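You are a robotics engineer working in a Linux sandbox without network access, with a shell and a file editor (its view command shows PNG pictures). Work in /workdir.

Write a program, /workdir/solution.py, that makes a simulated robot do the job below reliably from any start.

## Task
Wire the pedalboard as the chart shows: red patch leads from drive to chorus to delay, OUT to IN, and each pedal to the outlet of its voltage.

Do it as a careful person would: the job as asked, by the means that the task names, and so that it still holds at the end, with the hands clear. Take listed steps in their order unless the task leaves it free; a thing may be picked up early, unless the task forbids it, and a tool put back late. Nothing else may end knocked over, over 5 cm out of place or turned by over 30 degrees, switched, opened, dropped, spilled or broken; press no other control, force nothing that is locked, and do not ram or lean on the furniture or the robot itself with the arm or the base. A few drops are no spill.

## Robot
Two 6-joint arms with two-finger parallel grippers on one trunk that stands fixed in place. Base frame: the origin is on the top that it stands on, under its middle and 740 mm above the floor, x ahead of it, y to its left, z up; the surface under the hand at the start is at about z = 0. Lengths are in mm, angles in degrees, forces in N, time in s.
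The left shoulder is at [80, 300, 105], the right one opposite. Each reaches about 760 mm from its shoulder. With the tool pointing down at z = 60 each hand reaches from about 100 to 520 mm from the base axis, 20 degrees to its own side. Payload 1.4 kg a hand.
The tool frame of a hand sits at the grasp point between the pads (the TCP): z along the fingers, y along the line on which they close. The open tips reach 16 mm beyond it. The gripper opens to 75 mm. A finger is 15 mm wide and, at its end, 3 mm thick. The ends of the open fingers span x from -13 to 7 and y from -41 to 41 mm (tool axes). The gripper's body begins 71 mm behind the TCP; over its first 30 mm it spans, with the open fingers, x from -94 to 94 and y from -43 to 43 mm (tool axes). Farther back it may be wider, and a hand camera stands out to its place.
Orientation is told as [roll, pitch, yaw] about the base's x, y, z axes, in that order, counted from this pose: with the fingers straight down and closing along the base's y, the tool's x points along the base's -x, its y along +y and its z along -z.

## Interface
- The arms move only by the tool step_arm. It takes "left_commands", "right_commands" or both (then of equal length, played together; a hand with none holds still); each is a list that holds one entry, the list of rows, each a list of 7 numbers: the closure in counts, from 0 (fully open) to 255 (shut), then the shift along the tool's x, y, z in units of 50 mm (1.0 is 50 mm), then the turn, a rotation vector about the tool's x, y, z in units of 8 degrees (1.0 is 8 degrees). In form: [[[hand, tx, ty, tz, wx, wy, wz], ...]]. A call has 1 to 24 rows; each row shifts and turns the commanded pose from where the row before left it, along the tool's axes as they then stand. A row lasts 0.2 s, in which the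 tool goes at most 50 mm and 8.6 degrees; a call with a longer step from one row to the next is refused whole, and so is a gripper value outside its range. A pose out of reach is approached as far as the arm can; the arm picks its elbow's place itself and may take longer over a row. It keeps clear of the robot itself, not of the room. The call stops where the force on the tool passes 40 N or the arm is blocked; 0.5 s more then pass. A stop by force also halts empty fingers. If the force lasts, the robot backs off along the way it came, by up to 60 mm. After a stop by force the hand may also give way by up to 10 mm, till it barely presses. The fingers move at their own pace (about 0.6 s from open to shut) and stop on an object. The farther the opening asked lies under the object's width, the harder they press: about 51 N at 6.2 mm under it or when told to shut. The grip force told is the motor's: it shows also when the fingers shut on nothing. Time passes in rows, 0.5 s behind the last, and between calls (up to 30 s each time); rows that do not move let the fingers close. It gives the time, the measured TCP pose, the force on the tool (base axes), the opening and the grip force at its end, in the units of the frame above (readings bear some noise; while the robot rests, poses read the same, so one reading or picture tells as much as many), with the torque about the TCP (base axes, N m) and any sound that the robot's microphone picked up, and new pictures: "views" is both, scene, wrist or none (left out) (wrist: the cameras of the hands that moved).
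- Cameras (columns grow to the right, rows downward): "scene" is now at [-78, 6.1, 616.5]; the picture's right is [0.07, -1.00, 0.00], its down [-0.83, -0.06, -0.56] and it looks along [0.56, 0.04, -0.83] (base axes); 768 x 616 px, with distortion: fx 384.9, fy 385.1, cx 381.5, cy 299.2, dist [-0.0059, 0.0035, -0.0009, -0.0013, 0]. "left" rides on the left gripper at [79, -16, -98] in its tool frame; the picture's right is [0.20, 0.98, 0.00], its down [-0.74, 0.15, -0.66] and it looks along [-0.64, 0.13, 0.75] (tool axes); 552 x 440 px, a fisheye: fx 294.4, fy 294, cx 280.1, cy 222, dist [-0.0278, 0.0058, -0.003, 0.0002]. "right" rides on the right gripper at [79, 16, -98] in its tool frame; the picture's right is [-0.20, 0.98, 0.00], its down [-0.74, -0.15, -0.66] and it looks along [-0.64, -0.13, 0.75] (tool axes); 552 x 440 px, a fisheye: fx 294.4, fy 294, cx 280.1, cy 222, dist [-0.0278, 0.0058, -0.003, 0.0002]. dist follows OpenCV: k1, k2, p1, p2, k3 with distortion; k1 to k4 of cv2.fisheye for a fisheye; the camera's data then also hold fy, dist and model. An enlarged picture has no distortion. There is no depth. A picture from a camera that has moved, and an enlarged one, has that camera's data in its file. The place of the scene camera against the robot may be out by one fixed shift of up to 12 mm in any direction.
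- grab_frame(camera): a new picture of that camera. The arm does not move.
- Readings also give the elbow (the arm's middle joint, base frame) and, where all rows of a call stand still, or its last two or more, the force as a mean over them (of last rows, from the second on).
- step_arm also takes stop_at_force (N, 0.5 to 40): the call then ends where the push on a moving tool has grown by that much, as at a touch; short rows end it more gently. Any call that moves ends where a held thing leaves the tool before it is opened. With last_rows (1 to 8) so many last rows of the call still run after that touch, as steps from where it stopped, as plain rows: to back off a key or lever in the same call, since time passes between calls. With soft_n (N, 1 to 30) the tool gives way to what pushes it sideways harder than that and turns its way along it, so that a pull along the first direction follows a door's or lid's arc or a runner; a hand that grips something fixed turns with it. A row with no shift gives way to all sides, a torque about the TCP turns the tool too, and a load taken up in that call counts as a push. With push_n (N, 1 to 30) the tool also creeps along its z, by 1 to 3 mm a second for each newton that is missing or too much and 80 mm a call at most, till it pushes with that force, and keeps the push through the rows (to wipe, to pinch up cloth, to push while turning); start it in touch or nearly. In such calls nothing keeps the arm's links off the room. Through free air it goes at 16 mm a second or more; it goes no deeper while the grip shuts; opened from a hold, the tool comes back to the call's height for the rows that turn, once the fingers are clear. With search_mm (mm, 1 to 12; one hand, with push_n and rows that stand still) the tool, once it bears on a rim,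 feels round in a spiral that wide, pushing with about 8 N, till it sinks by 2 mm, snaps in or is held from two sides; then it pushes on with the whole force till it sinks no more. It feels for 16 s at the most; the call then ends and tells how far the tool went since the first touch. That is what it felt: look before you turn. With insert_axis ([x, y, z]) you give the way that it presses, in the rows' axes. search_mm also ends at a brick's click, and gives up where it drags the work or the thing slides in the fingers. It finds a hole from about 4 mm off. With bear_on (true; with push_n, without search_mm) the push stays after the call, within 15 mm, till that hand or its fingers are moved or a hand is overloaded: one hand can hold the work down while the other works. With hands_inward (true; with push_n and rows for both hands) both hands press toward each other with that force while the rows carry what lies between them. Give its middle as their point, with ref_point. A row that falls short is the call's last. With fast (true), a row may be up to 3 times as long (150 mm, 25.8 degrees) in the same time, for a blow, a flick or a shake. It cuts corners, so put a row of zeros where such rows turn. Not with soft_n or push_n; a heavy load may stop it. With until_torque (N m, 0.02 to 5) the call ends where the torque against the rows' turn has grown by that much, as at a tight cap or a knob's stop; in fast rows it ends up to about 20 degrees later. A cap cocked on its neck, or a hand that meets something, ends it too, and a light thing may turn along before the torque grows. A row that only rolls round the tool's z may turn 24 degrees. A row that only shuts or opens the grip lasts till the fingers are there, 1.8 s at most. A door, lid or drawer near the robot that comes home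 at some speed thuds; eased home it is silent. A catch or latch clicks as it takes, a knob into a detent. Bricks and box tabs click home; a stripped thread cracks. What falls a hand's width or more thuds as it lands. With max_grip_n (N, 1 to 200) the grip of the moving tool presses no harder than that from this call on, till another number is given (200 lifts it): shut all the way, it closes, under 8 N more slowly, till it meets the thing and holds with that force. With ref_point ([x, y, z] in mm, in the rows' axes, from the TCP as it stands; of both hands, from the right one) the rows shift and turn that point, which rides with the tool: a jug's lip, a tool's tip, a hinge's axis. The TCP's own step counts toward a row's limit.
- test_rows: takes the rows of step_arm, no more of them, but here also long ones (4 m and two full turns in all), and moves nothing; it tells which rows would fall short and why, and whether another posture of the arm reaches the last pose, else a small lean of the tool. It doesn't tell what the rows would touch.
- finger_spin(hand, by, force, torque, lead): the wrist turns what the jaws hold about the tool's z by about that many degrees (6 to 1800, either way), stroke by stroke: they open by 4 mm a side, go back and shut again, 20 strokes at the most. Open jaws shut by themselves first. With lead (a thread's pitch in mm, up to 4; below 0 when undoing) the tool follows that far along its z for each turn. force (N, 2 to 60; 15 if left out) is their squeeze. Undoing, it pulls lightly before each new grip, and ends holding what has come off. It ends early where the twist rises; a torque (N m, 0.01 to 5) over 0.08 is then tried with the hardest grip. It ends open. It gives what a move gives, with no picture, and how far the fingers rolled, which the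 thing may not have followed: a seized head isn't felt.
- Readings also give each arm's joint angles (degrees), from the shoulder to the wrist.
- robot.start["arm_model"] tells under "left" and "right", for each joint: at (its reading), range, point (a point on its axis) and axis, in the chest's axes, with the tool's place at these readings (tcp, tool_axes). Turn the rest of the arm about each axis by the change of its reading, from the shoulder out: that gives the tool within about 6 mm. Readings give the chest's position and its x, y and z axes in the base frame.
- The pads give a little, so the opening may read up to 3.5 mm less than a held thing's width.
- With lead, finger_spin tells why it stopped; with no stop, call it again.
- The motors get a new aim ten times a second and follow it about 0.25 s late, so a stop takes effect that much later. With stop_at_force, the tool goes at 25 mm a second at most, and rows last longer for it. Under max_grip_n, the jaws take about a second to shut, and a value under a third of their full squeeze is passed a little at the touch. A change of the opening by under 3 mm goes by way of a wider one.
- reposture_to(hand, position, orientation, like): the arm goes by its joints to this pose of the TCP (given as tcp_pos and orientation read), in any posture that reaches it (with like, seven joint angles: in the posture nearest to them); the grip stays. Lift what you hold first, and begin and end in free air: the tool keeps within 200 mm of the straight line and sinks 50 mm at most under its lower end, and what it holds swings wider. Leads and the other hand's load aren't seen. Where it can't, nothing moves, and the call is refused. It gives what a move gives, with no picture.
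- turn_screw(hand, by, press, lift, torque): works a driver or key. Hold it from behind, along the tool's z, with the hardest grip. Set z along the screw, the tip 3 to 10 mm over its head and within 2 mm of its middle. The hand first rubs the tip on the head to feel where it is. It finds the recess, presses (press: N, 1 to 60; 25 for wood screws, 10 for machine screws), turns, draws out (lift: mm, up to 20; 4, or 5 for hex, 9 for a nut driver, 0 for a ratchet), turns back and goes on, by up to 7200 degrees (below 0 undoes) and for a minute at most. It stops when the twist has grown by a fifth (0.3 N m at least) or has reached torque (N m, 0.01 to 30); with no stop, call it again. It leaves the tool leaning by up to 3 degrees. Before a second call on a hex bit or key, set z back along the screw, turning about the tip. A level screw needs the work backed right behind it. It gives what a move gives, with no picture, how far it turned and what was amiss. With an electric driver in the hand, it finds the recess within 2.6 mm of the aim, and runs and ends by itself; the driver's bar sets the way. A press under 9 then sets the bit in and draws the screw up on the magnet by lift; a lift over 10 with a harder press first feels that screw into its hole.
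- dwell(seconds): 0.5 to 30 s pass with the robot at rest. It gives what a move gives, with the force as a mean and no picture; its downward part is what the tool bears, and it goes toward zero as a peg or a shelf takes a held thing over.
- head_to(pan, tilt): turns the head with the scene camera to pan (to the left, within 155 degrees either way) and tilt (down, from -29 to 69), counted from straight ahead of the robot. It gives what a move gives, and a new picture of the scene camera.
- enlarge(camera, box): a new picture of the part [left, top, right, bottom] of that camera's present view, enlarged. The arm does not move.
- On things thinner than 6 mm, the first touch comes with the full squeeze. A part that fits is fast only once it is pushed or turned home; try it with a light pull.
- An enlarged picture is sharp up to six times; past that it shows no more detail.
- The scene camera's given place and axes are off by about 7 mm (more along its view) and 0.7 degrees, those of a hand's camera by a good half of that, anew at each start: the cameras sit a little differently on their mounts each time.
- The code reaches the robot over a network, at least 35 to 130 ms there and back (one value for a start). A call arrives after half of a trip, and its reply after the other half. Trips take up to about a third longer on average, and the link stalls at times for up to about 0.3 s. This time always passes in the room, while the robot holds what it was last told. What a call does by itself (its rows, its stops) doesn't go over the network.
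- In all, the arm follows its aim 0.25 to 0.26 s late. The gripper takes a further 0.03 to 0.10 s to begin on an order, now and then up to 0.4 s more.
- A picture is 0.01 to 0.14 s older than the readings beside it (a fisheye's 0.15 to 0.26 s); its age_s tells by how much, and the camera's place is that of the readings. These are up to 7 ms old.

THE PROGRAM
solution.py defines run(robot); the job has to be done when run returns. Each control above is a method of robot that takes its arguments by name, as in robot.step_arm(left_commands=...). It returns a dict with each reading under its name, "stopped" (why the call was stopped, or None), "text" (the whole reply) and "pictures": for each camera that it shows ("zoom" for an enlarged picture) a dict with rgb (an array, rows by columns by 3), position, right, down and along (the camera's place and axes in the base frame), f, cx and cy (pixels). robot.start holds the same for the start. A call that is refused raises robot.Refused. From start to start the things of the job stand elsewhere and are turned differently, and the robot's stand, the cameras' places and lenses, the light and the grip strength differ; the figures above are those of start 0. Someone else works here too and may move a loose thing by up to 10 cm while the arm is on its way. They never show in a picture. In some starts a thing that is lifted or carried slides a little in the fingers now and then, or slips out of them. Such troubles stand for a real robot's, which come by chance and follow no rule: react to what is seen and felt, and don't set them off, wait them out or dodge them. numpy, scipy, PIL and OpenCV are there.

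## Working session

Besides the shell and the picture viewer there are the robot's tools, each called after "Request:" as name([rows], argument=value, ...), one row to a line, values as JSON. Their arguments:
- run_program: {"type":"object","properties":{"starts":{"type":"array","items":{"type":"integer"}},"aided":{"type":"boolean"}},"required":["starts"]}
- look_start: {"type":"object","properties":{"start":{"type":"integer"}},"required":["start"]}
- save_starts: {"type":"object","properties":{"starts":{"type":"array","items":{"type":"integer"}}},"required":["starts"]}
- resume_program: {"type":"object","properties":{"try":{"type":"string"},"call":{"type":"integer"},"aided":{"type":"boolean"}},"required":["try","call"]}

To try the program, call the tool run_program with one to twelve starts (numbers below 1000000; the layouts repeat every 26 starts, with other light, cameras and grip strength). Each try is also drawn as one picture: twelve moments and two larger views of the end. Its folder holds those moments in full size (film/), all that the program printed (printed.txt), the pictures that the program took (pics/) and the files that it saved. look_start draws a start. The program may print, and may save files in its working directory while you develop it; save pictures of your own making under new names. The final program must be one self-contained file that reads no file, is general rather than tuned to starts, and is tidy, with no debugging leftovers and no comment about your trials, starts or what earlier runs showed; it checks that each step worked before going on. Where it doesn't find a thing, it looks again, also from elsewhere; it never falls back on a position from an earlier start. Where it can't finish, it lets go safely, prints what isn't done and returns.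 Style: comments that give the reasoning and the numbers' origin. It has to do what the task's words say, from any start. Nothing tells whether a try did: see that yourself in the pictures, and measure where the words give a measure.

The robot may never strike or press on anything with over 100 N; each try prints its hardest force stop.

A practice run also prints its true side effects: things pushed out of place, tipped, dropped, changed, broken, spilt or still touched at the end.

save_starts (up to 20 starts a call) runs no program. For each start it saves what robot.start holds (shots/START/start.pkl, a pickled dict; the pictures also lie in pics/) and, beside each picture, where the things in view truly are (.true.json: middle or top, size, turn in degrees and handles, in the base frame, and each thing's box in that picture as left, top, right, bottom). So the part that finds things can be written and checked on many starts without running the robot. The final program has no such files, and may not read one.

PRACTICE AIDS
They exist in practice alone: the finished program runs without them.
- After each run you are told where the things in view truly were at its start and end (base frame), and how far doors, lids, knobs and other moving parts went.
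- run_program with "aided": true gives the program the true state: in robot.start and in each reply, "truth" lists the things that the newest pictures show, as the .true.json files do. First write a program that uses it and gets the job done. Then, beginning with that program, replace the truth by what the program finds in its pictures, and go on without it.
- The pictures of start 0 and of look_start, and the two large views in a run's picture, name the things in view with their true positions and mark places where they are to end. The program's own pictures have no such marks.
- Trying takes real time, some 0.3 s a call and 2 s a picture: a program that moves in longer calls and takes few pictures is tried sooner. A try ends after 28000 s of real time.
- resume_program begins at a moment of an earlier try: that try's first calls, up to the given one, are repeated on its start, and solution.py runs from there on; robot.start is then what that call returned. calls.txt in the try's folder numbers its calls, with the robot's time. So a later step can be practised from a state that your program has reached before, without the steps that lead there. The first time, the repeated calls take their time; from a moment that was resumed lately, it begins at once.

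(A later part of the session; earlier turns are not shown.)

```bash
cd /workdir && cat src/20_board.py src/30_arm.py
```

```text
# ---------------------------------------------------------------------------------------------
# The pedalboard. All work is planned in its frame: the origin is on the table under the middle
# of the boxes' front plane, x runs into the sockets, y to the left, z up. The sizes are the
# product's, measured in enlarged pictures against its overall length of 502 mm.
# ---------------------------------------------------------------------------------------------
DECK = 25.0                                       # top of the board under the boxes
BOARD = (-13, -253, 0), (140, 253, DECK + 3)      # its corners, with the cheeks at its ends
WALL = -605.0                                     # y of the wall on its right
SOCKET_Z = 39.0
#         name      middle y  half width  depth  top   socket pitch
BOXES = {"drive": (187.0, 47.0, 114.0, 63.0, 30.0),
         "chorus": (69.0, 47.0, 114.0, 63.0, 30.0),
         "delay": (-49.0, 47.0, 114.0, 63.0, 30.0),
         "supply": (-177.0, 56.0, 80.0, 63.0, 36.0)}
PEDALS = ("drive", "chorus", "delay")
IN, POWER, OUT = 0, 1, 2                          # a pedal's sockets from left to right
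SOCKETS = {(name, k): np.array([0.0, y + (1 - k) * pitch, SOCKET_Z])
           for name, (y, _, _, _, pitch) in BOXES.items() for k in range(3)}
MOUTH = np.array([0.0, 0.2, 0.45])                # a socket's axis, against where its dark disc shows
STEP = 0.25                                       # mm per pixel of a rectified patch


def colour_maps(rgb):
    """How yellow, blue and green each pixel is (0 to 1), whatever the light's cast."""
    r, g, b = np.moveaxis(rgb + 4, -1, 0)
    top = rgb.max(-1)
    yellow = np.clip((0.34 - b / r) / 0.1, 0, 1) * (g > 0.5 * r) * (g < 1.1 * r) * (top > 50)
    blue = np.clip((b / r - 1.35) / 0.3, 0, 1) * (b > g) * (top > 50)
    green = np.clip((g / np.maximum(r, b) - 1.15) / 0.15, 0, 1) * (top > 40)
    return np.stack([yellow, blue, green]).astype(np.float32)


def colour_model():
    """Points on the pedals and just around them, the colour map (index) to read at each, and a
    weight: above zero where that colour should show, below zero where it should not."""
    model = []
    for kind, name in enumerate(PEDALS):
        y, half, depth, top, _ = BOXES[name]
        for dy in np.linspace(2 - half, half - 2, 9):
            for x, z, w in ((0, DECK + 2, 1), (0, DECK + 7, 1), (0, DECK - 2, -1), (0, DECK - 7, -1),
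                            (0, top - 17, 1), (22, top, 0.5), (depth - 5, top, 0.5), (depth + 5, top, -0.5)):
                model.append((x, y + dy, z, kind, w))
        for side in (-1, 1):
            for z in (DECK + 2, DECK + 5, DECK + 8):
                model += [(0, y + side * (half + dy), z, kind, -np.sign(dy)) for dy in (-6, -2, 2, 6)]
    model = np.array(model)
    return model[:, :3], model[:, 3].astype(int), model[:, 4] / model[:, 4].clip(0).sum()


def find_board(view):
    """The board's frame in the frame of the view's pose, to about 10 mm: the place on the table
    where a yellow, a blue and a green box stand side by side. None if there is none. The search
    ends with the arms' reach, short of where the chart shows the same three colours."""
    step, best = 4.0, (0.5, None)
    for yaw in range(-30, 31, 6):
        axes = turn(yaw * Z)
        plane = grid([420, 0, BOXES["drive"][3]], axes[:, 1], axes[:, 0], 640, 200, step)
        maps = colour_maps(np.nan_to_num(view.sample(plane)))
        fits = []
        for name, colour in zip(PEDALS, maps):    # a box of that colour, with less of it all round
            y, half, depth = np.array(BOXES[name][:3]) / step
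            inner = cv2.blur(colour, (int(2 * half), int(depth)))
            outer = cv2.blur(colour, (int(2 * half) + 10, int(depth) + 10))
            fits.append(np.roll(2 * inner - outer, (-round(depth / 2 - 4), -round(y)), (0, 1)).clip(0))
        score = np.prod(fits, 0) ** (1 / 3)
        at = np.unravel_index(score.argmax(), score.shape)
        if score[at] > best[0]:
            best = score[at], Pose(axes, plane[at] * [1, 1, 0])
    return best[1]


def coarse_register(view, sigma):
    """Move the camera's pose till the coloured boxes fall on their colours (a cross-entropy
    search). Returns the share of the model's points that then agree."""
    maps = np.stack([cv2.GaussianBlur(m, (0, 0), 1.2) for m in colour_maps(view.rgb)])
    points, kinds, weight = colour_model()
    rng, sigma = np.random.default_rng(0), np.array(sigma, float)
    mean, cov = np.zeros(6), np.diag(sigma ** 2)
    for _ in range(18):
        d = rng.multivariate_normal(mean, cov, 500)
        px = view.lens((points - (view.pose.p + d[:, None, :3])) @ (turn(d[:, 3:]) @ view.pose.R))
        ok = view.inside(px)
        u, v = np.moveaxis(np.rint(px * ok[..., None]).astype(int), -1, 0)
        agree = (maps[kinds, v, u] * ok) @ weight
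        best = d[np.argsort(0.004 * ((d / sigma) ** 2).sum(1) - agree)[:50]]
        mean, cov = best.mean(0), 1.3 * np.cov(best.T) + np.diag((0.02 * sigma) ** 2)
    view.pose = view.pose.nudged(mean)
    return agree.max()


def hole_template():
    """A socket as it looks from the front: a dark disc of about 6.5 mm in a bright face."""
    r = np.linalg.norm(grid(np.zeros(3), Y, Z, 6.5, 6.5, STEP), axis=-1)
    return cv2.GaussianBlur((r > 3.2).astype(np.float32), (0, 0), 0.4 / STEP)


class Mark:
    """A flat patch of the board with a known look, which a camera can find again."""

    def __init__(self, centre, a, b, look, socket=None):
        self.centre, self.a, self.b, self.look, self.socket = np.array(centre, float), a, b, look, socket

    def find(self, view, reach, image):
        """Where the patch shows in the picture (pixel), looking up to reach mm around."""
        h, w = self.look.shape
        patch = view.sample(grid(self.centre, self.a, self.b, (w // 2) * STEP + reach,
                                 (h // 2) * STEP + reach, STEP), image)
        if np.isnan(patch).mean() > 0.25:
            return None
        patch[np.isnan(patch)] = np.nanmedian(patch)
        value, shift = peak(cv2.matchTemplate(patch, self.look, cv2.TM_CCOEFF_NORMED))
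        if value < 0.8:
            return None
        return view.pixels(self.centre + STEP * (shift[0] * self.a + shift[1] * self.b))


HOLES = [Mark(p - 0.5 * X, Y, Z, hole_template(), key) for key, p in SOCKETS.items()]   # rims stand proud


def tones(view):
    """One grey picture for holes and one for print. Holes are dark in the strongest colour
    channel; the print is white or black, which stands out best in red on every box."""
    return np.ascontiguousarray(view.rgb.max(-1)), np.ascontiguousarray(view.rgb[..., 0])


def register(views, marks, sigma, reaches=(6, 2.5)):
    """Refine the common pose of pictures from one camera place by the marks that they show.
    The believed pose counts as a weak measurement. Returns the marks found, and their pixels."""
    start, found = views[0].pose, []
    images = [tones(v) for v in views]
    d = np.zeros(6)
    for reach in reaches:
        found = [(v, m, px) for v, (holes, ink) in zip(views, images) for m in marks
                 for px in [m.find(v, reach, holes if m.socket else ink)] if px is not None]
        if len(found) < 3:
            break

        def misses(d_):                           # in mm at the mark's distance
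            pose = start.nudged(d_)
            return np.array([(v.pixels(m.centre, pose) - px) * np.linalg.norm(m.centre - pose.p) / v.f
                             for v, m, px in found])
        for scale in (5, 1.5):                    # marks are good to about 0.2 mm
            d = least_squares(lambda d_: np.r_[misses(d_).ravel() / 0.2, d_ / sigma], d,
                              loss="cauchy", f_scale=scale).x
        found = [f for f, miss in zip(found, misses(d)) if np.linalg.norm(miss) < 0.9]
        for v in views:
            v.pose = start.nudged(d)
    return found


def print_marks(views):
    """The printed labels as the scene camera shows them now, to be found by the hand cameras.
    They stay in sight when the sockets are filled."""
    spots = []
    for (name, _), p in SOCKETS.items():
        spots.append(((0, p[1], SOCKET_Z + 17.5), Y, Z, 13, 5.5))
        spots.append(((11.0, p[1], BOXES[name][3]), Y, X, 13, 7))
    marks = []
    for centre, a, b, half_a, half_b in spots:
        for view in views:
            look = view.sample(grid(centre, a, b, half_a, half_b, STEP), tones(view)[1])
            if not np.isnan(look).any():
                marks.append(Mark(centre, a, b, cv2.GaussianBlur(look, (0, 0), 0.55 / STEP)))
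                break
    return marks


def outlets_for_pedals(views):
    """Which of the supply's outlets bears the same voltage as each pedal. The prints are compared as
    pictures: they are in one type, light or dark, and up to a third larger on the supply."""
    def printed(socket, half_y, half_x):
        points = grid([11.0, SOCKETS[socket][1], BOXES[socket[0]][3]], Y, X, half_y, half_x, STEP)
        looks = [view.sample(points, tones(view)[1]) for view in views]
        return np.nan_to_num(min(looks, key=lambda look: np.isnan(look).sum()))

    def likeness(pedal, k):
        word, outlet = printed((pedal, POWER), 11, 5), printed(("supply", k), 17, 8.5)
        words = [cv2.resize(word, None, fx=scale, fy=scale) for scale in np.arange(1, 1.35, 0.03)]
        return max(np.abs(cv2.matchTemplate(outlet, w, cv2.TM_CCOEFF_NORMED)).max() for w in words)

    alike = np.array([[likeness(pedal, k) for k in range(3)] for pedal in PEDALS])
    return max(itertools.permutations(range(3)), key=lambda outlets: alike[range(3), outlets].sum())


# ---------------------------------------------------------------------------------------------
# The arms
# ---------------------------------------------------------------------------------------------
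JOINTS = [0, 1, 3, 4, 5, 6]                       # the third of the seven readings is no joint
UPRIGHT = np.array([0, 0, 0, 0, 90, 0.0])
DOWN = np.diag([-1.0, 1.0, -1.0])                 # the tool's axes at orientation [0, 0, 0]
OPEN = 75.0
STIFFNESS = np.array([80, 80, 80, 10, 10, 10.0])  # N m per radian: read torque against the joints' lag
# Balls round the fingers, the gripper and its camera (x, y, z in tool axes, radius). With the
# shapes in Arm.room they are fitted to what test_rows tells of the robot's body, to within 10 mm.
PLINTH = 91.0                                     # the robot's foot reaches this far ahead
HULL = np.array([(0, 0, -31, 39), (-47, 0, -88, 65), (85, 0, -99, 22.0)])


class Setback(Exception):
    """A step didn't work. The hand lets go safely, and the job goes on from a fresh look."""


def tool_pose(p, yaw=0.0, pitch=0.0, roll=0.0):
    """The tool heading along yaw, its fingers pitched that way, and rolled about that heading."""
    return Pose(about(Z, yaw) @ about(X, roll) @ about(Y, -pitch) @ DOWN, p)


class Chain:
    """An arm's kinematics from robot.start["arm_model"], in the base frame: a swing about the
    upright, three pitch joints, and a wrist whose last two axes meet."""

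    def __init__(self, start, side):
        model, chest = start["arm_model"][side], np.array(start["chest position"])
        self.rest, self.limits = np.array(model["at"])[JOINTS], np.array(model["range"])[JOINTS]
        self.points, self.axes = np.array(model["point"])[JOINTS] + chest, unit(np.array(model["axis"])[JOINTS])
        self.tool = Pose(np.array(model["tool_axes"]).T, model["tcp"] + chest)
        # Stretched upright, the arm lies in one plane with all axes along the base's. That rids
        # the model of its rounding, so that the closed solution below is exact.
        tool, axes, points = self.frames(UPRIGHT)
        points[:, 1] = tool.p[1] = points[0, 1]
        self.rest, self.axes, self.points, self.tool = UPRIGHT, np.round(axes), points, Pose(np.round(tool.R), tool.p)
        wrist = np.r_[points[5, :2], points[4, 2]]
        self.wrist = self.tool.inv()(wrist)
        self.links = np.diff([*points[:4], wrist], axis=0) @ [1, 0, 1j]          # as complex numbers in that plane
        self.limits[2, 0] = np.angle(self.links[2] / self.links[1], deg=True) + 10      # never quite straight

    def frames(self, q):
        """The tool's pose, and each joint's axis and a point on it."""
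        R, t, axes, points = np.eye(3), np.zeros(3), [], []
        for axis, point, step in zip(self.axes, self.points, turn(self.axes * (q - self.rest)[:, None])):
            axes.append(R @ axis)
            points.append(R @ point + t)
            t, R = t + R @ (point - step @ point), R @ step
        return Pose(R, t) @ self.tool, np.array(axes), np.array(points)

    def pose(self, q):
        return self.frames(q)[0]

    def solve(self, goal):
        """Joint angles for a pose, or for a stack of poses. Too far off, the arm points that way."""
        foot, upper, fore, hand = self.links
        x, y, z = np.moveaxis(goal.R @ self.wrist + goal.p - self.points[0], -1, 0)
        swing = np.arctan2(y, x)
        R = about(Z, -np.degrees(swing)) @ goal.R @ self.tool.R.T
        pitch = np.arctan2(R[..., 0, 2], R[..., 2, 2]) % (2 * np.pi)
        span = np.hypot(x, y) + 1j * z - foot - hand * np.exp(-1j * pitch)
        bend = (abs(span) ** 2 - abs(upper) ** 2 - abs(fore) ** 2) / (2 * abs(upper * fore))
        elbow = np.arccos(np.clip(bend, -1, 1)) + np.angle(fore / upper)
        shoulder = np.angle((upper + fore * np.exp(-1j * elbow)) / span)
        q = np.stack([swing, shoulder, elbow, pitch - shoulder - elbow, -np.arcsin(R[..., 1, 2].clip(-1, 1)),
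                      np.arctan2(R[..., 1, 0], R[..., 1, 1])], -1)
        return UPRIGHT + np.degrees(q) * self.axes.sum(1)

    def elbow(self, q):
        swing, shoulder = np.moveaxis(((q - UPRIGHT) * self.axes.sum(1))[..., :2], -1, 0)
        out = (self.links[0] + self.links[1] * np.exp(-1j * np.radians(shoulder)))[..., None]
        return self.points[0] + out.real * about(Z, swing)[..., 0] + out.imag * Z

    def slack(self, q):
        """Degrees left to the nearest joint limit."""
        return np.minimum(q - self.limits[:, 0], self.limits[:, 1] - q).min(-1)


class Arm:
    """One arm, moved in the board's frame.

    The readings are those of the motors, so the true pose is modelled as the read joints plus an
    offset each, on a base that stands a little off; every sight of the board refines both.
    Friction lets each joint rest up to `lag` degrees behind its command, so commands lead by
    that much in the direction of travel."""

    def __init__(self, robot, side):
        self.robot, self.side, self.base, self.other = robot, side, Pose(), None
        self.chain = Chain(robot.start, side)
        self.lag = np.array([0.35, 0.82, 0.87, 0.6, 0.58, 0.5])        # both refined by every free move
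        self.bias = np.array([0, -0.25, -0.08, -0.1, 0, 0])
        self.errors = np.zeros(9)                 # six joint offsets, then the base's shift
        self.sights = []
        self.opening, self.holding, self.parked, self.adrift = OPEN, False, False, False
        self.take(robot.start)
        self.restart()
        self.lens = View(robot.start["pictures"][side])
        self.mount = self.read.inv() @ self.lens.told

    def restart(self):
        self.command, self.aim = self.read, self.q
        self.lead = self.load = self.trim = np.zeros(6)

    def take(self, reply):
        """Note a reply's readings. Joints come from the pose, which is told more finely."""
        get = lambda name: np.array(reply[f"{self.side}_{name}"], float)
        self.read = Pose(Rotation.from_euler("xyz", get("orientation"), degrees=True).as_matrix() @ DOWN,
                         get("tcp_pos"))
        self.q = self.chain.solve(self.read)
        self.gap, self.squeeze = float(get("finger_gap")), float(get("finger_force"))
        self.force = self.base.R @ get("force")
        self.reply = reply

    def pose_at(self, q, errors=None):
        errors = self.errors if errors is None else errors
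        return self.base @ self.chain.pose(q + errors[:6]).shifted(errors[6:])

    @property
    def pose(self):
        return self.pose_at(self.q)

    def joints_for(self, pose):
        """The readings at which the tool truly has this pose."""
        return self.chain.solve((self.base.inv() @ pose).shifted(-self.errors[6:])) - self.errors[:6]

    def room(self, pose):
        """How far the hand is from the head's post, the shoulders and the plinth."""
        tool = self.base.inv() @ pose
        x, y, z = np.moveaxis(HULL[:, :3] @ np.swapaxes(tool.R, -1, -2) + tool.p[..., None, :], -1, 0)
        shoulder = np.hypot(np.hypot(x - 76, np.abs(y) - 300), np.maximum(z - 104, 0))
        return (np.min([np.hypot(x, y) - 21, shoulder - 56, np.maximum(x - PLINTH, z - 62)], 0) - HULL[:, 3]).min(-1)

    def slack(self, pose):
        """Degrees left to the nearest joint limit. Room to the robot's body counts in the same way,
        and so does that between the wall and the elbow, which is 40 mm thick round its axis."""
        q = self.joints_for(pose)
        wall = self.base(self.chain.elbow(q))[..., 1] - 40 - WALL
        return np.min([self.chain.slack(q), self.room(pose) / 2 + 6, wall / 2], 0)

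    def clears(self, tools):
        """Does the robot find no fault with going through these poses, from above the first?"""
        goals = [self.command] + [self.chain.pose(self.joints_for(tool)) for tool in (tools[0].shifted(50 * Z), *tools)]
        steps = [a.inv() @ b for a, b in zip(goals, goals[1:])]
        rows = [[0, *map(float, step.p / 50), *map(float, turn_of(step.R) / 8)] for step in steps]
        text = self.robot.test_rows(**{self.side + "_commands": [rows]})["text"]
        return "robot's body" not in text and "other arm" not in text

    def learn(self, camera):
        """Refit the errors to all true camera poses seen so far (each good to 1 mm, 0.4 degrees)."""
        self.sights.append((self.q, self.base.inv() @ camera))
        self.refit()

    def refit(self):
        prior = np.array([1, 1, 1, 2, 2, 3, 12, 12, 3.0])

        def misses(errors):
            return np.concatenate([(self.pose_at(q, errors) @ self.mount).minus(self.base @ seen)
                                   / [1, 1, 1, 0.4, 0.4, 0.4] for q, seen in self.sights] + [errors / prior])
        self.errors = least_squares(misses, self.errors, loss="soft_l1", max_nfev=8).x

    def rows_to(self, goal):
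        """Rows that take the command to a base-frame pose, within a row's 50 mm and 8.6 degrees."""
        step = self.command.inv() @ goal
        spin = turn_of(step.R)
        n = int(max(1, np.ceil(np.linalg.norm(step.p) / 49), np.ceil(np.linalg.norm(spin) / 8.5)))
        self.command = goal
        return [[self.closure(), *(turn(spin * k / n).T @ step.p / n / 50), *(spin / n / 8)] for k in range(n)]

    def closure(self):
        return round(255 * (1 - self.opening / OPEN))

    def still(self, n):
        return [[self.closure(), 0, 0, 0, 0, 0, 0]] * n

    def play(self, rows):
        """Run rows, 24 to a call. Returns why the arm stopped early, or None."""
        self.heard = ""
        for k in range(0, len(rows), 24):
            part = [[float(x) for x in row] for row in rows[k:k + 24]]
            reply = self.robot.step_arm(**{self.side + "_commands": [part]})
            self.take(reply)
            self.heard += str(reply.get("heard", ""))
            if reply["stopped"]:
                for arm in (self, self.other):    # a stop leaves both commands about where the arms are
                    arm.take(reply)
                    arm.restart()
                self.adrift = True
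                return reply["stopped"]
            if "out of reach" in reply["text"]:
                print("   short:", [l for l in reply["text"].split("\n") if "out of reach" in l])
                self.reset_command()
                return "out of reach"
        return None

    def reset_command(self):
        """Rows add up, so a stop or a row that fell short leaves the command off by an unknown
        amount, which grows with the way travelled. Set it anew, to where the arm is."""
        position, orientation, joints = (self.reply[f"{self.side}_{name}"]
                                         for name in ("tcp_pos", "orientation", "joint angles"))
        self.restart()
        try:
            self.take(self.robot.reposture_to(hand=self.side, position=position, orientation=orientation, like=joints))
            self.adrift = False
        except self.robot.Refused:
            print("   refused")
            self.adrift = True

    def give(self, q, force, point):
        """How far (degrees) the soft joints give when the tool pushes with `force` at `point`."""
        pose, axes, points = self.chain.frames(q)
        return np.degrees(np.cross(axes, pose(point) - points) @ (self.base.R.T @ force) / 1000 / STIFFNESS)

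    def way_through(self, goals, speed):
        """Joint angles along straight lines through poses, `speed` mm apart."""
        path = [self.aim]
        if np.linalg.norm(goals[-1].p - self.pose_at(self.aim).p) > 50:
            self.trim = np.zeros(6)
        least = min(14, self.room(self.pose_at(self.aim)), self.room(goals[-1])) - 1

        def kept_off(pose):                       # the way bends round the robot's body, which is behind it
            return next((p for p in (pose.shifted(d * X) for d in range(0, 150, 3)) if self.room(p) > least), pose)

        for goal in map(kept_off, goals):
            q0, p0 = path[-1], self.pose_at(path[-1]).p
            q1 = self.joints_for(goal)
            if self.chain.slack(q1) < 0:
                raise Setback(f"the {self.side} arm can't reach")
            n = int(max(1, np.ceil(np.linalg.norm(goal.p - p0) / speed), np.ceil(np.abs(q1 - q0).max() / 7)))
            for t in np.arange(1, n + 1) / n:     # turning as the joints would keeps within their limits
                blend = q0 + t * (q1 - q0)
                q = self.joints_for(kept_off(Pose(self.pose_at(blend).R, p0 + t * (goal.p - p0))))
                path.append(blend if self.chain.slack(q) < 1 else q)
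        return path[1:]

    def rows_along(self, way, push=None):
        """push: a force and its point (tool axes) that the tool is to exert at the end."""
        path = [self.aim, *way]
        load = np.zeros(6) if push is None else self.give(path[-1], *push)
        path += [path[-1]] * int(np.abs(load - self.load).max() / 4 + 2 - len(path))
        rows = []
        for before, q, part in zip(path, path[1:], np.linspace(self.load, load, len(path))[1:]):
            self.lead = np.where(np.abs(q - before) > 0.04, np.sign(q - before), self.lead)
            command = np.clip(q + part + self.lead * self.lag + self.bias + self.trim, *(self.chain.limits + [0.7, -0.7]).T)
            rows += self.rows_to(self.chain.pose(command))
        self.aim, self.load, self.parked = path[-1], load, False
        return rows

    def move(self, *goals, speed=35.0, rest=1, free=True):
        """Go through poses and rest for some rows. Where a free move ends tells of the friction."""
        first = self.q
        stopped = self.play(self.rows_along(self.way_through(goals, speed)) + self.still(rest))
        if free and rest and not stopped:
            miss = ((self.aim - first) * self.lead > 0.5) * np.clip(self.aim - self.q, -0.3, 0.3)
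            self.lag += 0.15 * miss * self.lead
            self.bias += 0.25 * miss
        return stopped

    def creep(self, goal, speed=12.0):
        """A short move that starts from where the joints have really come to rest. The friction is
        the same a few millimetres on, so this ends much nearer its goal than a long move does."""
        lag = self.chain.solve(self.command) - self.q - self.load
        self.aim, self.trim = self.q, np.clip(lag - self.lead * self.lag - self.bias, -1.5, 1.5)
        return self.move(goal, speed=speed, free=False)

    def grip(self, opening):
        self.opening = opening
        self.play(self.still(2))

    def park(self):
        """Up and back over the arm's own base, where it hides nothing from the scene camera."""
        if not self.parked:
            out = 1 if self.side == "left" else -1
            self.move(self.base @ tool_pose([310, 330 * out, 260], 7 * out, 35), speed=48, rest=0)
            self.parked = True
        if self.adrift:
            self.reset_command()

    def view(self):
        """The hand camera's picture, with the pose that the arm's model gives it."""
        view = View(self.robot.grab_frame(camera=self.side)["pictures"][self.side])
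        view.pose = self.pose @ self.mount
        return view

    def zoom(self, points):
        """An enlarged picture of these points, with the pose that the arm's model gives it."""
        self.lens.pose = self.pose @ self.mount
        px = self.lens.pixels(points)
        return enlarged(self.robot, self.side, self.lens, (px.min(0) + px.max(0)) / 2, max(110, np.ptp(px, axis=0).max() + 50))
```

```bash
cd /workdir && cat src/40_plug.py src/50_table.py
```

```text
# ---------------------------------------------------------------------------------------------
# Plugs as the hand cameras see them. A plug's pose has its origin at the tip, and x pointing
# the way it goes in. Sizes in mm, measured in enlarged pictures.
# ---------------------------------------------------------------------------------------------
class Kind:
    def __init__(self, name, pin, pin_radius, body, radius, boot_radii, cable_radius, cable, home, grips, forces):
        self.name, self.pin, self.body, self.radius, self.cable_radius = name, pin, body, radius, cable_radius
        self.back, self.length = pin + body, pin + body + 10.0
        self.home = home                          # how deep its tip goes into a socket
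        self.grips, self.forces = grips, forces
        self.cable = cable                        # its length between the boots
        # radius against distance from the tip: chamfered pin, body, rubber boot
        self.profile = np.array([(0, pin_radius - 1.3), (1.8, pin_radius), (pin, pin_radius), (pin + 0.2, radius),
                                 (self.back - 0.3, radius), (self.back, boot_radii[0]),
                                 (self.length, boot_radii[1]), (self.length + 0.1, cable_radius)])

    def radius_at(self, s):
        return np.interp(s, *self.profile.T, left=0)


PATCH = Kind("patch", 30.0, 3.1, 34.0, 6.85, (4.1, 3.15), 2.3, 268.0, 30.0, (56, 60, 54), (12, 14, 16))
BARREL = Kind("power", 10.0, 2.7, 26.0, 5.4, (3.3, 2.4), 1.7, 520.0, 10.0, (37, 39, 35), (10, 12, 14))
CORNER = np.array([6.0, 0.0, 16.0])               # between the fingertips' corners on the camera's side (tool axes)


def plug_pose(tip, yaw):
    return Pose(about(Z, yaw), tip)


def heading(v):
    return np.degrees(np.arctan2(v[1], v[0]))


def outline(kind, eye):
    """The plug's edges as seen from `eye` (in the plug's axes): points, tangents, and weights."""
    u = unit(eye * [0, 1, 1])
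    v = np.cross(X, u)
    ring = lambda a: np.cos(a) * u + np.sin(a) * v
    edges = []
    for (s0, r0), (s1, r1) in zip(kind.profile, kind.profile[1:]):
        for s in np.arange(s0 + 0.8, s1, 2.0):    # the flanks
            r = r0 + (r1 - r0) * (s - s0) / (s1 - s0)
            for side in (-1, 1):
                edges.append((*(r * ring(side * np.arccos(min(r / (eye @ u), 1))) - s * X), *X, 0.6))
    behind = eye[0] < -kind.length
    for k, arc, weight in ((1, 0, 1.2), (3, 0, 1.0), (4, np.pi, 1.0), (5, 0, 0.7), (6, 0, 0.5)):
        s, r = kind.profile[k]                    # the rims: of each the half that shows as an edge
        for a in arc + (0 if behind else np.pi) + np.linspace(-1.3, 1.3, 13):
            edges.append((*(r * ring(a) - s * X), *ring(a + np.pi / 2), weight))
    edges = np.array(edges)
    ray = edges[:, None, :3] + unit(eye - edges[:, :3])[:, None] * np.arange(0.5, 40, 0.5)[:, None]
    shows = (np.linalg.norm(ray[..., 1:], axis=-1) > kind.radius_at(-ray[..., 0]) - 0.15).all(1)
    return edges[shows, :3], edges[shows, 3:6], edges[shows, 6]


def behind_fingers(points, eye, gap):
    """Which points (tool axes) the fingers hide: each is a wedge that widens away from its tip."""
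    ray = points[:, None] + unit(eye - points)[:, None] * np.arange(1, 70, 1.0)[:, None]
    x, y, up = ray[..., 0], np.abs(ray[..., 1]) - gap / 2, CORNER[2] - ray[..., 2]
    return ((up > 0) & (y > 0) & (y < 3 + 0.4 * up) & (x < CORNER[0] + 0.3 * up) & (x > -1 - 0.75 * up)).any(1)


def edge_maps(rgb, px_per_mm):
    """Strength of edges in eight directions, from 0 to 1; brightness and its changes count little."""
    image = cv2.GaussianBlur(np.log(rgb + 12), (0, 0), max(0.8, 0.12 * px_per_mm))
    gx, gy = (cv2.Sobel(image, cv2.CV_32F, *d) * px_per_mm / 8 for d in ((1, 0), (0, 1)))
    xx, yy, xy = (gx * gx).mean(-1), (gy * gy).mean(-1), (gx * gy).mean(-1)
    maps = []
    for a in np.arange(8) * np.pi / 8:
        c, s = np.cos(a), np.sin(a)
        across = np.sqrt(np.maximum(xx * c * c + 2 * xy * c * s + yy * s * s, 0))
        along = np.sqrt(np.maximum(xx * s * s - 2 * xy * c * s + yy * c * c, 0))
        g = np.maximum(across - along, 0)
        maps.append(g / (g + 0.3))
    return np.array(maps, np.float32)


def fit_plug(view, kind, guess, sigma, tool, gap):
    """The plug's pose that lays its outline on the picture's edges, searched around a guess.
    sigma: the guess's spread along the plug's x, y, z (mm) and in rise and heading (degrees).
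    Returns the pose and the mean edge strength along the outline."""
    px_per_mm = view.f / np.linalg.norm(guess.p - view.pose.p)
    sharp = edge_maps(view.rgb, px_per_mm)
    widened = {mm: np.array([cv2.GaussianBlur(cv2.dilate(m, np.ones((2 * round(mm * px_per_mm / 2) + 1,) * 2)),
                                              (0, 0), mm * px_per_mm / 2) for m in sharp]) for mm in (2.4, 1.0, 0.4)}
    pivot = -(kind.pin + kind.body / 2) * X
    rng, sigma = np.random.default_rng(0), np.array(sigma, float)

    def placed(d):
        R = turn(np.c_[np.zeros(len(d)), -d[:, 3], d[:, 4]])
        return guess.R @ R, guess(pivot + d[:, :3] - R @ pivot)

    def search(mean, cov, maps, count, rounds):
        R, p = placed(mean[None])
        pose = Pose(R[0], p[0])
        points, tangents, weight = outline(kind, pose.inv()(view.pose.p))
        weight = weight * ~behind_fingers((tool.inv() @ pose)(points), tool.inv()(view.pose.p), gap)
        way = view.pixels(pose(points + 0.1 * tangents)) - view.pixels(pose(points))
        bins = np.rint(np.arctan2(way[:, 0], -way[:, 1]) / (np.pi / 8)).astype(int) % 8
        for _ in range(rounds):
            d = rng.multivariate_normal(mean, cov, count)
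            R, p = placed(d)
            px = view.pixels(points @ R.transpose(0, 2, 1) + p[:, None])
            ok = view.inside(px)
            u, v = np.moveaxis(np.rint(px * ok[..., None]).astype(int), -1, 0)
            strength = (maps[bins, v, u] * ok) @ weight / max(weight.sum(), 1)
            score = strength - 0.004 * ((d / sigma) ** 2).sum(1)
            order = np.argsort(-score)[:25]
            mean, cov = d[order].mean(0), 1.5 * np.cov(d[order].T) + np.diag((0.015 * sigma) ** 2)
        return score[order[0]], strength[order[0]], mean, cov

    results = []
    for slide in (0, -1, 1, -2, 2):               # rims can be taken for one another, so start at several places
        mean, cov = slide * 0.8 * sigma * [1, 0, 0, 0, 0], np.diag((sigma * [0.5, 1, 1, 1, 1]) ** 2)
        for maps, count, rounds in ((widened[2.4], 700, 2 * (sigma[1] > 2)), (widened[1.0], 700, 3), (widened[0.4], 300, 3), (sharp, 200, 5)):
            if rounds:
                score, strength, mean, cov = search(mean, cov, maps, count, rounds)
        results.append((score, strength, mean))
    _, strength, mean = max(results, key=lambda r: r[0])
    R, p = placed(mean[None])
    return Pose(R[0], p[0]), strength


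def fingertip_shift(view, gap):
    """How far the fingertips show from where they should be, in a picture whose pose is in tool
    axes; their known distance gives the depth. None if they aren't seen against a plain ground."""
    tips = []
    for side in (-1, 1):
        centre = CORNER + side * (gap / 2 + 1.5) * Y      # a tip is 3 mm thick
        out = unit(np.cross(Y, centre - view.pose.p))
        points = grid(centre, Y, out * np.sign(out[2]), 11, 11, 0.1)
        image = np.nan_to_num(view.sample(points).max(-1))
        dark = image < (np.percentile(image[:30], 5) + np.median(image[-80:])) / 2
        labels = cv2.connectedComponents(dark.astype(np.uint8))[1]
        if not dark[0].any():
            return None
        rows, cols = np.nonzero(labels == np.bincount(labels[0][dark[0]]).argmax())
        end = cols[(rows > rows.max() - 12) & (rows < rows.max() - 4)]
        if rows.max() > len(image) - 5 or not len(end) or np.ptp(end) > 45:
            return None
        tips.append(points[rows.max(), 0] + 0.1 * end.mean() * Y)
    span = tips[1] - tips[0]
    shift = view.pose.p + (np.mean(tips, 0) - view.pose.p) * (gap + 3) / np.linalg.norm(span) - CORNER
    return shift if np.hypot(span[0], span[2]) < 2 and np.linalg.norm(shift) < 14 else None




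# ---------------------------------------------------------------------------------------------
# The table from above: where plugs lie, and which cable joins which
# ---------------------------------------------------------------------------------------------
TABLE = grid([-30, -60, 4.0], Y, X, 500, 310, 1.0)        # all that the arms reach, at a cable's top
LINK = 5.0                                        # mm between the points of a traced cable
UNTRACED = 14.0                                   # the cost of no trace at all; clear ones cost 2 to 6
CERTAIN = 14.0                                    # log odds that nothing is taken to be surer than


def turn_between(a, b):
    return np.abs((a - b + 180) % 360 - 180)


def apart(points, others):
    """Each point's distance to the nearest of the others."""
    return np.linalg.norm(points[:, None] - others, axis=-1).min(1)


def ramp(value, none, full):
    return np.clip((value - none) / (full - none), 0, 1)


def disc(size):
    return cv2.getStructuringElement(cv2.MORPH_ELLIPSE, (size, size))


def cells(points):
    """Row and column of points in a map of TABLE."""
    at = np.rint(np.asarray(points)[..., :2] - TABLE[0, 0, :2]).astype(int)
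    return at[..., 0].clip(0, TABLE.shape[0] - 1), at[..., 1].clip(0, TABLE.shape[1] - 1)


def paint(image, points, width, value):
    cv2.polylines(image, [np.stack(cells(points)[::-1], -1)], False, value, int(width))


def way_of(yaw):
    a = np.radians(yaw)
    return np.stack([np.cos(a), np.sin(a)], -1)


class Lying:
    """A plug on the table, or a stack of them: the middle of its body, its heading, and how well it matched."""

    def __init__(self, kind, middle, yaw, score=1.0):
        self.kind, self.middle, self.yaw, self.score = kind, np.array(middle, float)[..., :2], yaw, score

    def at(self, s):
        """The point of its axis that lies s mm behind the tip."""
        return self.middle + (self.kind.pin + self.kind.body / 2 - np.asarray(s))[..., None] * way_of(self.yaw)

    @property
    def pose(self):
        return plug_pose(self.at(0) @ [X, Y] + self.kind.radius * Z, self.yaw)


# What a plug looks like from above. Each test names a map, a range behind the tip, some distances
# from the axis (mm), whether the map is high (1) or low (0) there, and how much of the match is
# lost where the worse and the better side fail it. A power plug is known by its outline if it lies
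# alone, or by its bright pin, which shows unless it points away from the camera.
BLACK_BODY = [("solid", (12, 34), (0, 2, 3.8), 1, 1, 0), ("solid", (12, 16), (3.5,), 1, 0.5, 0),
              ("solid", (30, 34), (3.5,), 1, 0.4, 0), ("black", (38, 54), (0,), 1, 0.6, 0),
              ("hidden", (12, 34), (0,), 0, 1, 0)]
LOOKS = {
    BARREL: [BLACK_BODY + [("solid", (-8, 2), (0, 3), 0, 0.7, 0), ("solid", (-2, 4), (5.5,), 0, 0.3, 0.3),
                           ("solid", (12, 34), (9,), 0, 0.3, 0.4), ("solid", (41, 51), (6,), 0, 0.3, 0.3)],
             BLACK_BODY + [("metal", (3, 7), (0,), 1, 0.7, 0), ("solid", (1, 7), (0,), 0, 0.6, 0),
                           ("metal", (1, 7), (7,), 0, 0.1, 0.6), ("solid", (12, 34), (8,), 0, 0.04, 0.2),
                           ("solid", (39, 49), (5.5,), 0, 0.04, 0.1), ("solid", (1, 7), (5,), 0, 0.04, 0.1)]],
    PATCH: [[("red", (66, 84), (0, 1.5), 1, 0.6, 0), ("red", (66, 72), (2.7,), 1, 0.4, 0),
             ("red", (66, 80), (6.5,), 0, 0.15, 0.3), ("red", (4, 60), (0, 3), 0, 1, 0), ("solid", (34, 60), (0, 3), 0, 0.6, 0),
             ("hidden", (20, 60), (0,), 0, 0.6, 0), ("edge", (32, 62), (7,), 1, 0.3, 0.4),
             ("edge", (2, 28), (3.1,), 1, 0.3, 0.4)]]}


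class Overhead:
    """Maps of the table's plane, put together from pictures; the earlier ones are the sharper."""

    def __init__(self, views):
        rgb = np.zeros(TABLE.shape, np.float32)
        for view in views[::-1]:
            part = view.sample(TABLE)
            rgb = np.where(np.isnan(part), rgb, part)
        self.rgb = rgb = rgb + 3
        # The bare table is what has the prevailing hue. All else is judged against its local colour.
        tint = np.log(cv2.blur(rgb, (3, 3)) / np.median(rgb[rgb[..., 0] > 3][::7], 0))
        bare = ((np.ptp(tint, axis=-1) < 0.3) & (np.abs(tint[..., 0]) < 0.6)).astype(np.float32)
        table = ((cv2.blur(rgb * bare[..., None], (61, 61)) + 0.01 * rgb[bare > 0][::7].mean(0))
                 / (cv2.blur(bare, (61, 61))[..., None] + 0.01))
        ratio, hue = rgb / table, np.array([2, 0, -1], np.float32)
        warmth = (rgb @ hue) / (table @ hue)      # about 0.15 on black, grey highlights included, and 0.6 in shadows
        self.maps = {"black": ramp(warmth, 0.62, 0.42),
                     "solid": cv2.morphologyEx(ramp(warmth, 0.5, 0.32), cv2.MORPH_CLOSE, disc(3)),
                     "metal": cv2.dilate(ramp(ratio[..., 2], 0.6, 0.95) * ramp(ratio[..., 2] / ratio[..., 0], 1.05, 1.3), disc(3)),
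                     "red": ramp(ratio[..., 0] / ratio[..., 1], 1.45, 1.95) * (ratio[..., 0] > 0.25),
                     "hidden": cv2.dilate(cv2.erode(1 - bare, disc(39)), disc(55)) * (1 - bare)}    # board, robot, unseen
        self.eye = views[0].pose.p
        corners = self.shows_at(np.array(list(itertools.product(*np.transpose(BOARD)))))
        self.board = cv2.fillConvexPoly(0 * bare, cv2.convexHull(np.stack(cells(corners)[::-1], -1)), 1) > 0
        self.maps["hidden"][self.board] = 1
        shade = cv2.GaussianBlur(np.log(rgb.mean(-1)), (0, 0), 0.6)
        self.slope = np.dstack(np.gradient(shade))
        self.claimed = np.zeros_like(bare)        # cables that are accounted for

    def shows_at(self, points):
        """Where points above the table show in the maps."""
        return self.eye + (points - self.eye) * (self.eye[2] - TABLE[0, 0, 2]) / (self.eye[2] - points[..., 2:])

    def match(self, kind, middles, yaws):
        """How well plugs with these middles and headings agree with the maps, from 0 to 1."""
        ahead, aside = way_of(yaws)[:, None], way_of(yaws + 90)[:, None]

        def passes(name, span, offsets, high, worse, better):
            s, t = (a.reshape(-1, 1) for a in np.meshgrid(np.arange(span[0], span[1] + 1, 2.0), offsets))
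            axis = middles[:, None] + (kind.pin + kind.body / 2 - s) * ahead
            at = cells([axis + t * aside, axis - t * aside])
            if name == "edge":
                value = np.abs((self.slope[at] * aside).sum(-1))
                value = np.minimum((value / (value + 0.04)).mean(-1) / 0.75, 1)
            else:
                value = self.maps[name][at].mean(-1)
            return 1 - np.array([better, worse]) @ np.sort(np.abs(high - value), 0)
        return np.max([np.prod([passes(*test) for test in look], 0) for look in LOOKS[kind]], 0)

    def plugs(self, kind, least=0.5):
        """All that looks like a plug of this kind."""
        free = self.maps["hidden"] == 0
        if kind is BARREL:                        # its body is thicker than a cable
            seeds = (cv2.erode(self.maps["solid"], disc(7)) > 0.5) & free
        else:                                     # its boot is red, 22 mm behind the body's middle
            seeds = (cv2.erode(self.maps["red"], disc(3)) > 0.5) & free
        seeds = TABLE[::2, ::2, :2][seeds[::2, ::2]]
        if not len(seeds):
            return []
        yaws = np.tile(np.arange(-180, 180, 8.0), len(seeds))
        middles = np.repeat(seeds, 45, 0) + (kind is PATCH) * 22 * way_of(yaws)
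        scores = np.concatenate([self.match(kind, middles[k:k + 20000], yaws[k:k + 20000])
                                 for k in range(0, len(yaws), 20000)])
        rng, found = np.random.default_rng(0), []
        while scores.max() > least - 0.25 and len(found) < 14:
            best = np.r_[middles[scores.argmax()], yaws[scores.argmax()]]
            scores[np.linalg.norm(middles - best[:2], axis=1) < 9] = 0
            for spread in (1.0, 0.6, 0.4):
                tries = best + spread * rng.normal(0, [2, 2, 4], (300, 3))
                fit = self.match(kind, tries[:, :2], tries[:, 2])
                best = tries[np.argsort(-fit)[:12]].mean(0)
            lean = (self.shows_at(np.r_[best[:2], kind.radius]) - best)[:2]       # its axis is above a cable's top
            found.append(Lying(kind, best[:2] - lean, best[2], fit.max()))
        return [plug for plug in found if plug.score > least]

    def traces(self, kind, start, ends):
        """Follow the cable from one plug's boot by a beam search. For each of the other plugs: the
        cost of the best smooth line of a cable's length that ends there, and that line. Last comes
        the best line with no set end, as far as the cable shows."""
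        cable = np.minimum(cv2.GaussianBlur(self.maps["red" if kind is PATCH else "black"], (0, 0), 1.0) / 0.85, 1)
        missing = np.where(self.maps["hidden"] > 0, 0.45 - 0.2 * cable, np.maximum(1 - cable, 0.25 * self.claimed))
        bends = np.array([-24, -17, -11, -6, -2.5, 0, 2.5, 6, 11, 17, 24])
        offsets = np.repeat(np.arange(-2, 3.0), 5)[:, None] * way_of(start.yaw + 90)
        at, yaw = start.at(kind.length) + offsets, start.yaw + 180 + np.tile(np.arange(-10, 11.0, 5), 5)
        bend, cost, history = np.zeros(25), np.zeros(25), [(at, np.zeros(25, int))]

        def line_to(index, steps):
            line = []
            for points, parents in history[steps::-1]:
                line.append(points[index])
                index = parents[index]
            return np.array(line[::-1])

        results = [(np.inf, None)] * len(ends)
        for n in range(1, int(1.15 * kind.cable / LINK)):
            parent, change = np.repeat(np.arange(len(at)), len(bends)), np.tile(bends, len(at))
            yaw = yaw[parent] + change
            stride = LINK * way_of(yaw)
            at = at[parent] + stride
            cost = (cost[parent] + (missing[cells(at)] + missing[cells(at - stride / 2)]) / 2
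                    + (change / 40) ** 2 + ((change - bend[parent]) / 40) ** 2)
            order = np.argsort(cost)
            state = np.rint(np.c_[at / 2, yaw % 360 / 8][order]) @ [1e6, 1e3, 1]
            keep = order[np.sort(np.unique(state, return_index=True)[1])[:700]]
            at, yaw, bend, cost = at[keep], yaw[keep], change[keep], cost[keep]
            history.append((at, parent[keep]))
            short = abs(n * LINK / kind.cable - 1)
            for k, end in enumerate(ends if short < 0.2 else []):
                total = (cost + (np.linalg.norm(at - end.at(kind.length), axis=1) / 4) ** 2
                         + (turn_between(yaw, end.yaw) / 25) ** 2 + (short / 0.06) ** 2)
                if total.min() < results[k][0]:
                    results[k] = total.min(), line_to(total.argmin(), n)
        line = line_to(0, int(0.95 * kind.cable / LINK))
        shown = np.cumsum(0.2 - missing[cells(line)])
        return results + [(np.inf, line[:shown.argmax() + 1])]


class End:
    """One plug of a lead: in a socket, or else where it was last seen lying."""

    def __init__(self, kind):
        self.kind, self.mate, self.socket, self.seen, self.cable = kind, None, None, None, None
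        self.places = []                          # where it lay, or should have got to
        self.stirred = self.laid = False          # since then, has its lead been touched? Was it laid there by hand?
        self.sureness = 0.0                       # log odds that its mate is the right one
        self.traced = UNTRACED                    # the cost of the trace to its mate
        self.caught = False                       # does the board hold its cable?
        self.home = False                         # is it known to sit all the way in its socket?
        self.tried = []                           # the moves made with it so far

    def unplug(self):
        self.places, self.stirred = [Lying(self.kind, SOCKETS[self.socket] - 70 * X, 0.0)], True
        self.socket, self.home, self.cable = None, False, None


def distinct(plugs):
    """The best first; of two that share a body or a boot, only the better."""
    kept = []
    for plug in sorted(plugs, key=lambda p: -p.score):
        own = plug.at(np.linspace(plug.kind.pin + 6, plug.kind.length, 9))
        if all(np.sort(apart(own, p.at(np.arange(0, p.kind.length + 20, 2.0))))[2] > 5.5 for p in kept):
            kept.append(plug)
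    return kept


def pairings(ends):
    """All ways to pair these off."""
    if not ends:
        return [frozenset()]
    return [rest | {frozenset((ends[0], mate))} for mate in ends[1:]
            for rest in pairings([end for end in ends[1:] if end is not mate])]


def unlike(end, plug):
    """How much speaks against a plug in sight being this end. Costs are in units of log odds, here
    from how far plugs stray: left alone mostly under 4 mm, laid down 10 to 50, else up to 200."""
    cost = 25 * max(0.88 - plug.score, 0)
    if end.places:
        moved = min(np.linalg.norm(plug.middle - p.middle) + turn_between(plug.yaw, p.yaw) / 4 for p in end.places)
        cost += min(moved / 4, 1.5 if end.stirred else 5) + min(moved / 15, 3) * end.laid + moved / 60
    return cost


def against_cable(found, traced):
    """What speaks against two plugs being mates, from the costs of the traces between them; the
    last row is for a plug out of sight. A trace says little, since it can change cables where they
    cross, and get lost in a curl. At a pinch, the two plugs of a lead lie close."""
    joined = np.pad(np.minimum(np.minimum(traced, traced.T), UNTRACED), (0, 1), constant_values=UNTRACED)
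    for (i, a), (j, b) in itertools.permutations(enumerate(found), 2):
        joined[i, j] += min(np.linalg.norm(a.middle - b.middle) / 30, 3.5)
    return 0.45 * joined


def share_out(free, anchors, found, joined, beliefs, finished):
    """Which of the found plugs is which free end (-1: not in sight), and which ends are mates.
    All ways are tried. joined: what speaks against a cable between two plugs, the anchors last.
    beliefs: what spoke against each pairing so far; it is brought up to date. Thus plugs that
    can't be told apart in a heap leave their pairing open, till a cable shows clearly."""
    ends = free + anchors
    ways = np.array([way + tuple(range(len(found), len(found) + len(anchors)))
                     for way in itertools.product(range(-1, len(found)), repeat=len(free))
                     if len(set(way) - {-1}) == len(way) - way.count(-1)])
    column = dict(zip(ends, ways.T))
    own = sum(np.array([unlike(end, plug) for plug in found] + [10.0])[column[end]] for end in free)
    known = {pairing: min([cost for old, cost in beliefs.items() if pairing <= old], default=CERTAIN * bool(beliefs))
             for pairing in pairings(ends) if not any(pair <= set(anchors) for pair in pairing)}
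    costs = {pairing: own + cost + sum(joined[column[a], column[b]] for a, b in pairing) for pairing, cost in known.items()}
    likeliest = min(costs, key=lambda pairing: costs[pairing].min())
    best, least = ways[costs[likeliest].argmin()], costs[likeliest].min()
    beliefs.clear()
    for row in np.flatnonzero((np.sort(ways) == np.sort(best)).all(1)):       # the same plugs under other names
        name = {ends[i]: ends[j] for i, j in zip(np.argsort(ways[row], kind="stable"), np.argsort(best, kind="stable"))}
        for pairing, cost in costs.items():
            renamed = frozenset(frozenset(map(name.get, pair)) for pair in pairing) | finished
            beliefs[renamed] = min(beliefs.get(renamed, CERTAIN), cost[row] - least)
    for pair in likeliest:
        for end, mate in itertools.permutations(pair):
            end.mate = mate
            end.sureness = min([cost for pairing, cost in beliefs.items() if pair not in pairing], default=CERTAIN)
    return dict(zip(ends, best))


def identify(overhead, ends, plugged, beliefs, closer=()):
    """Tell which of the plugs in sight is which end, by where the ends were before, and which are
    mates, by their cables. `plugged` maps the ends that are in sockets to how they show from above.
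    closer: maps from the hand cameras, which may show more plugs."""
    kind, free = ends[0].kind, [end for end in ends if end not in plugged]
    found = [p for p in distinct([p for maps in (overhead, *closer) for p in maps.plugs(kind)])
             if all(np.linalg.norm(p.middle - q.middle) > 14 or turn_between(p.yaw, q.yaw) > 20
                    for q in plugged.values())][:len(free) + 2]
    finished = [pair for pair in itertools.combinations(plugged, 2) if pair[0].mate is pair[1]]
    for end, mate in finished:                    # their cables lead to no loose plug
        cost, line = overhead.traces(kind, plugged[end], [plugged[mate]])[0]
        if cost < 20:
            paint(overhead.claimed, line, 4, 1)
    anchors = [end.mate for end in free if end.mate in plugged]
    starts = found + [plugged[end] for end in anchors]
    traces = [overhead.traces(kind, start, starts) for start in starts]
    joined = np.array([[t[0] for t in row[:-1]] for row in traces]).reshape(len(starts), len(starts))
    index = share_out(free, anchors, found, against_cable(found, joined), beliefs, frozenset(map(frozenset, finished)))
    for end, i in index.items():
        j = index[end.mate]
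        end.seen, end.cable = starts[i] if i >= 0 else None, None
        if i >= 0:
            end.places, end.stirred, end.laid = [end.seen], False, False
            options = [(UNTRACED, traces[i][-1][1], 1)] + [(*traces[i][j], 1), (*traces[j][i], -1)] * int(j >= 0)
            end.traced, line, way = min(options, key=lambda option: option[0])
            end.cable = line[::way]
```

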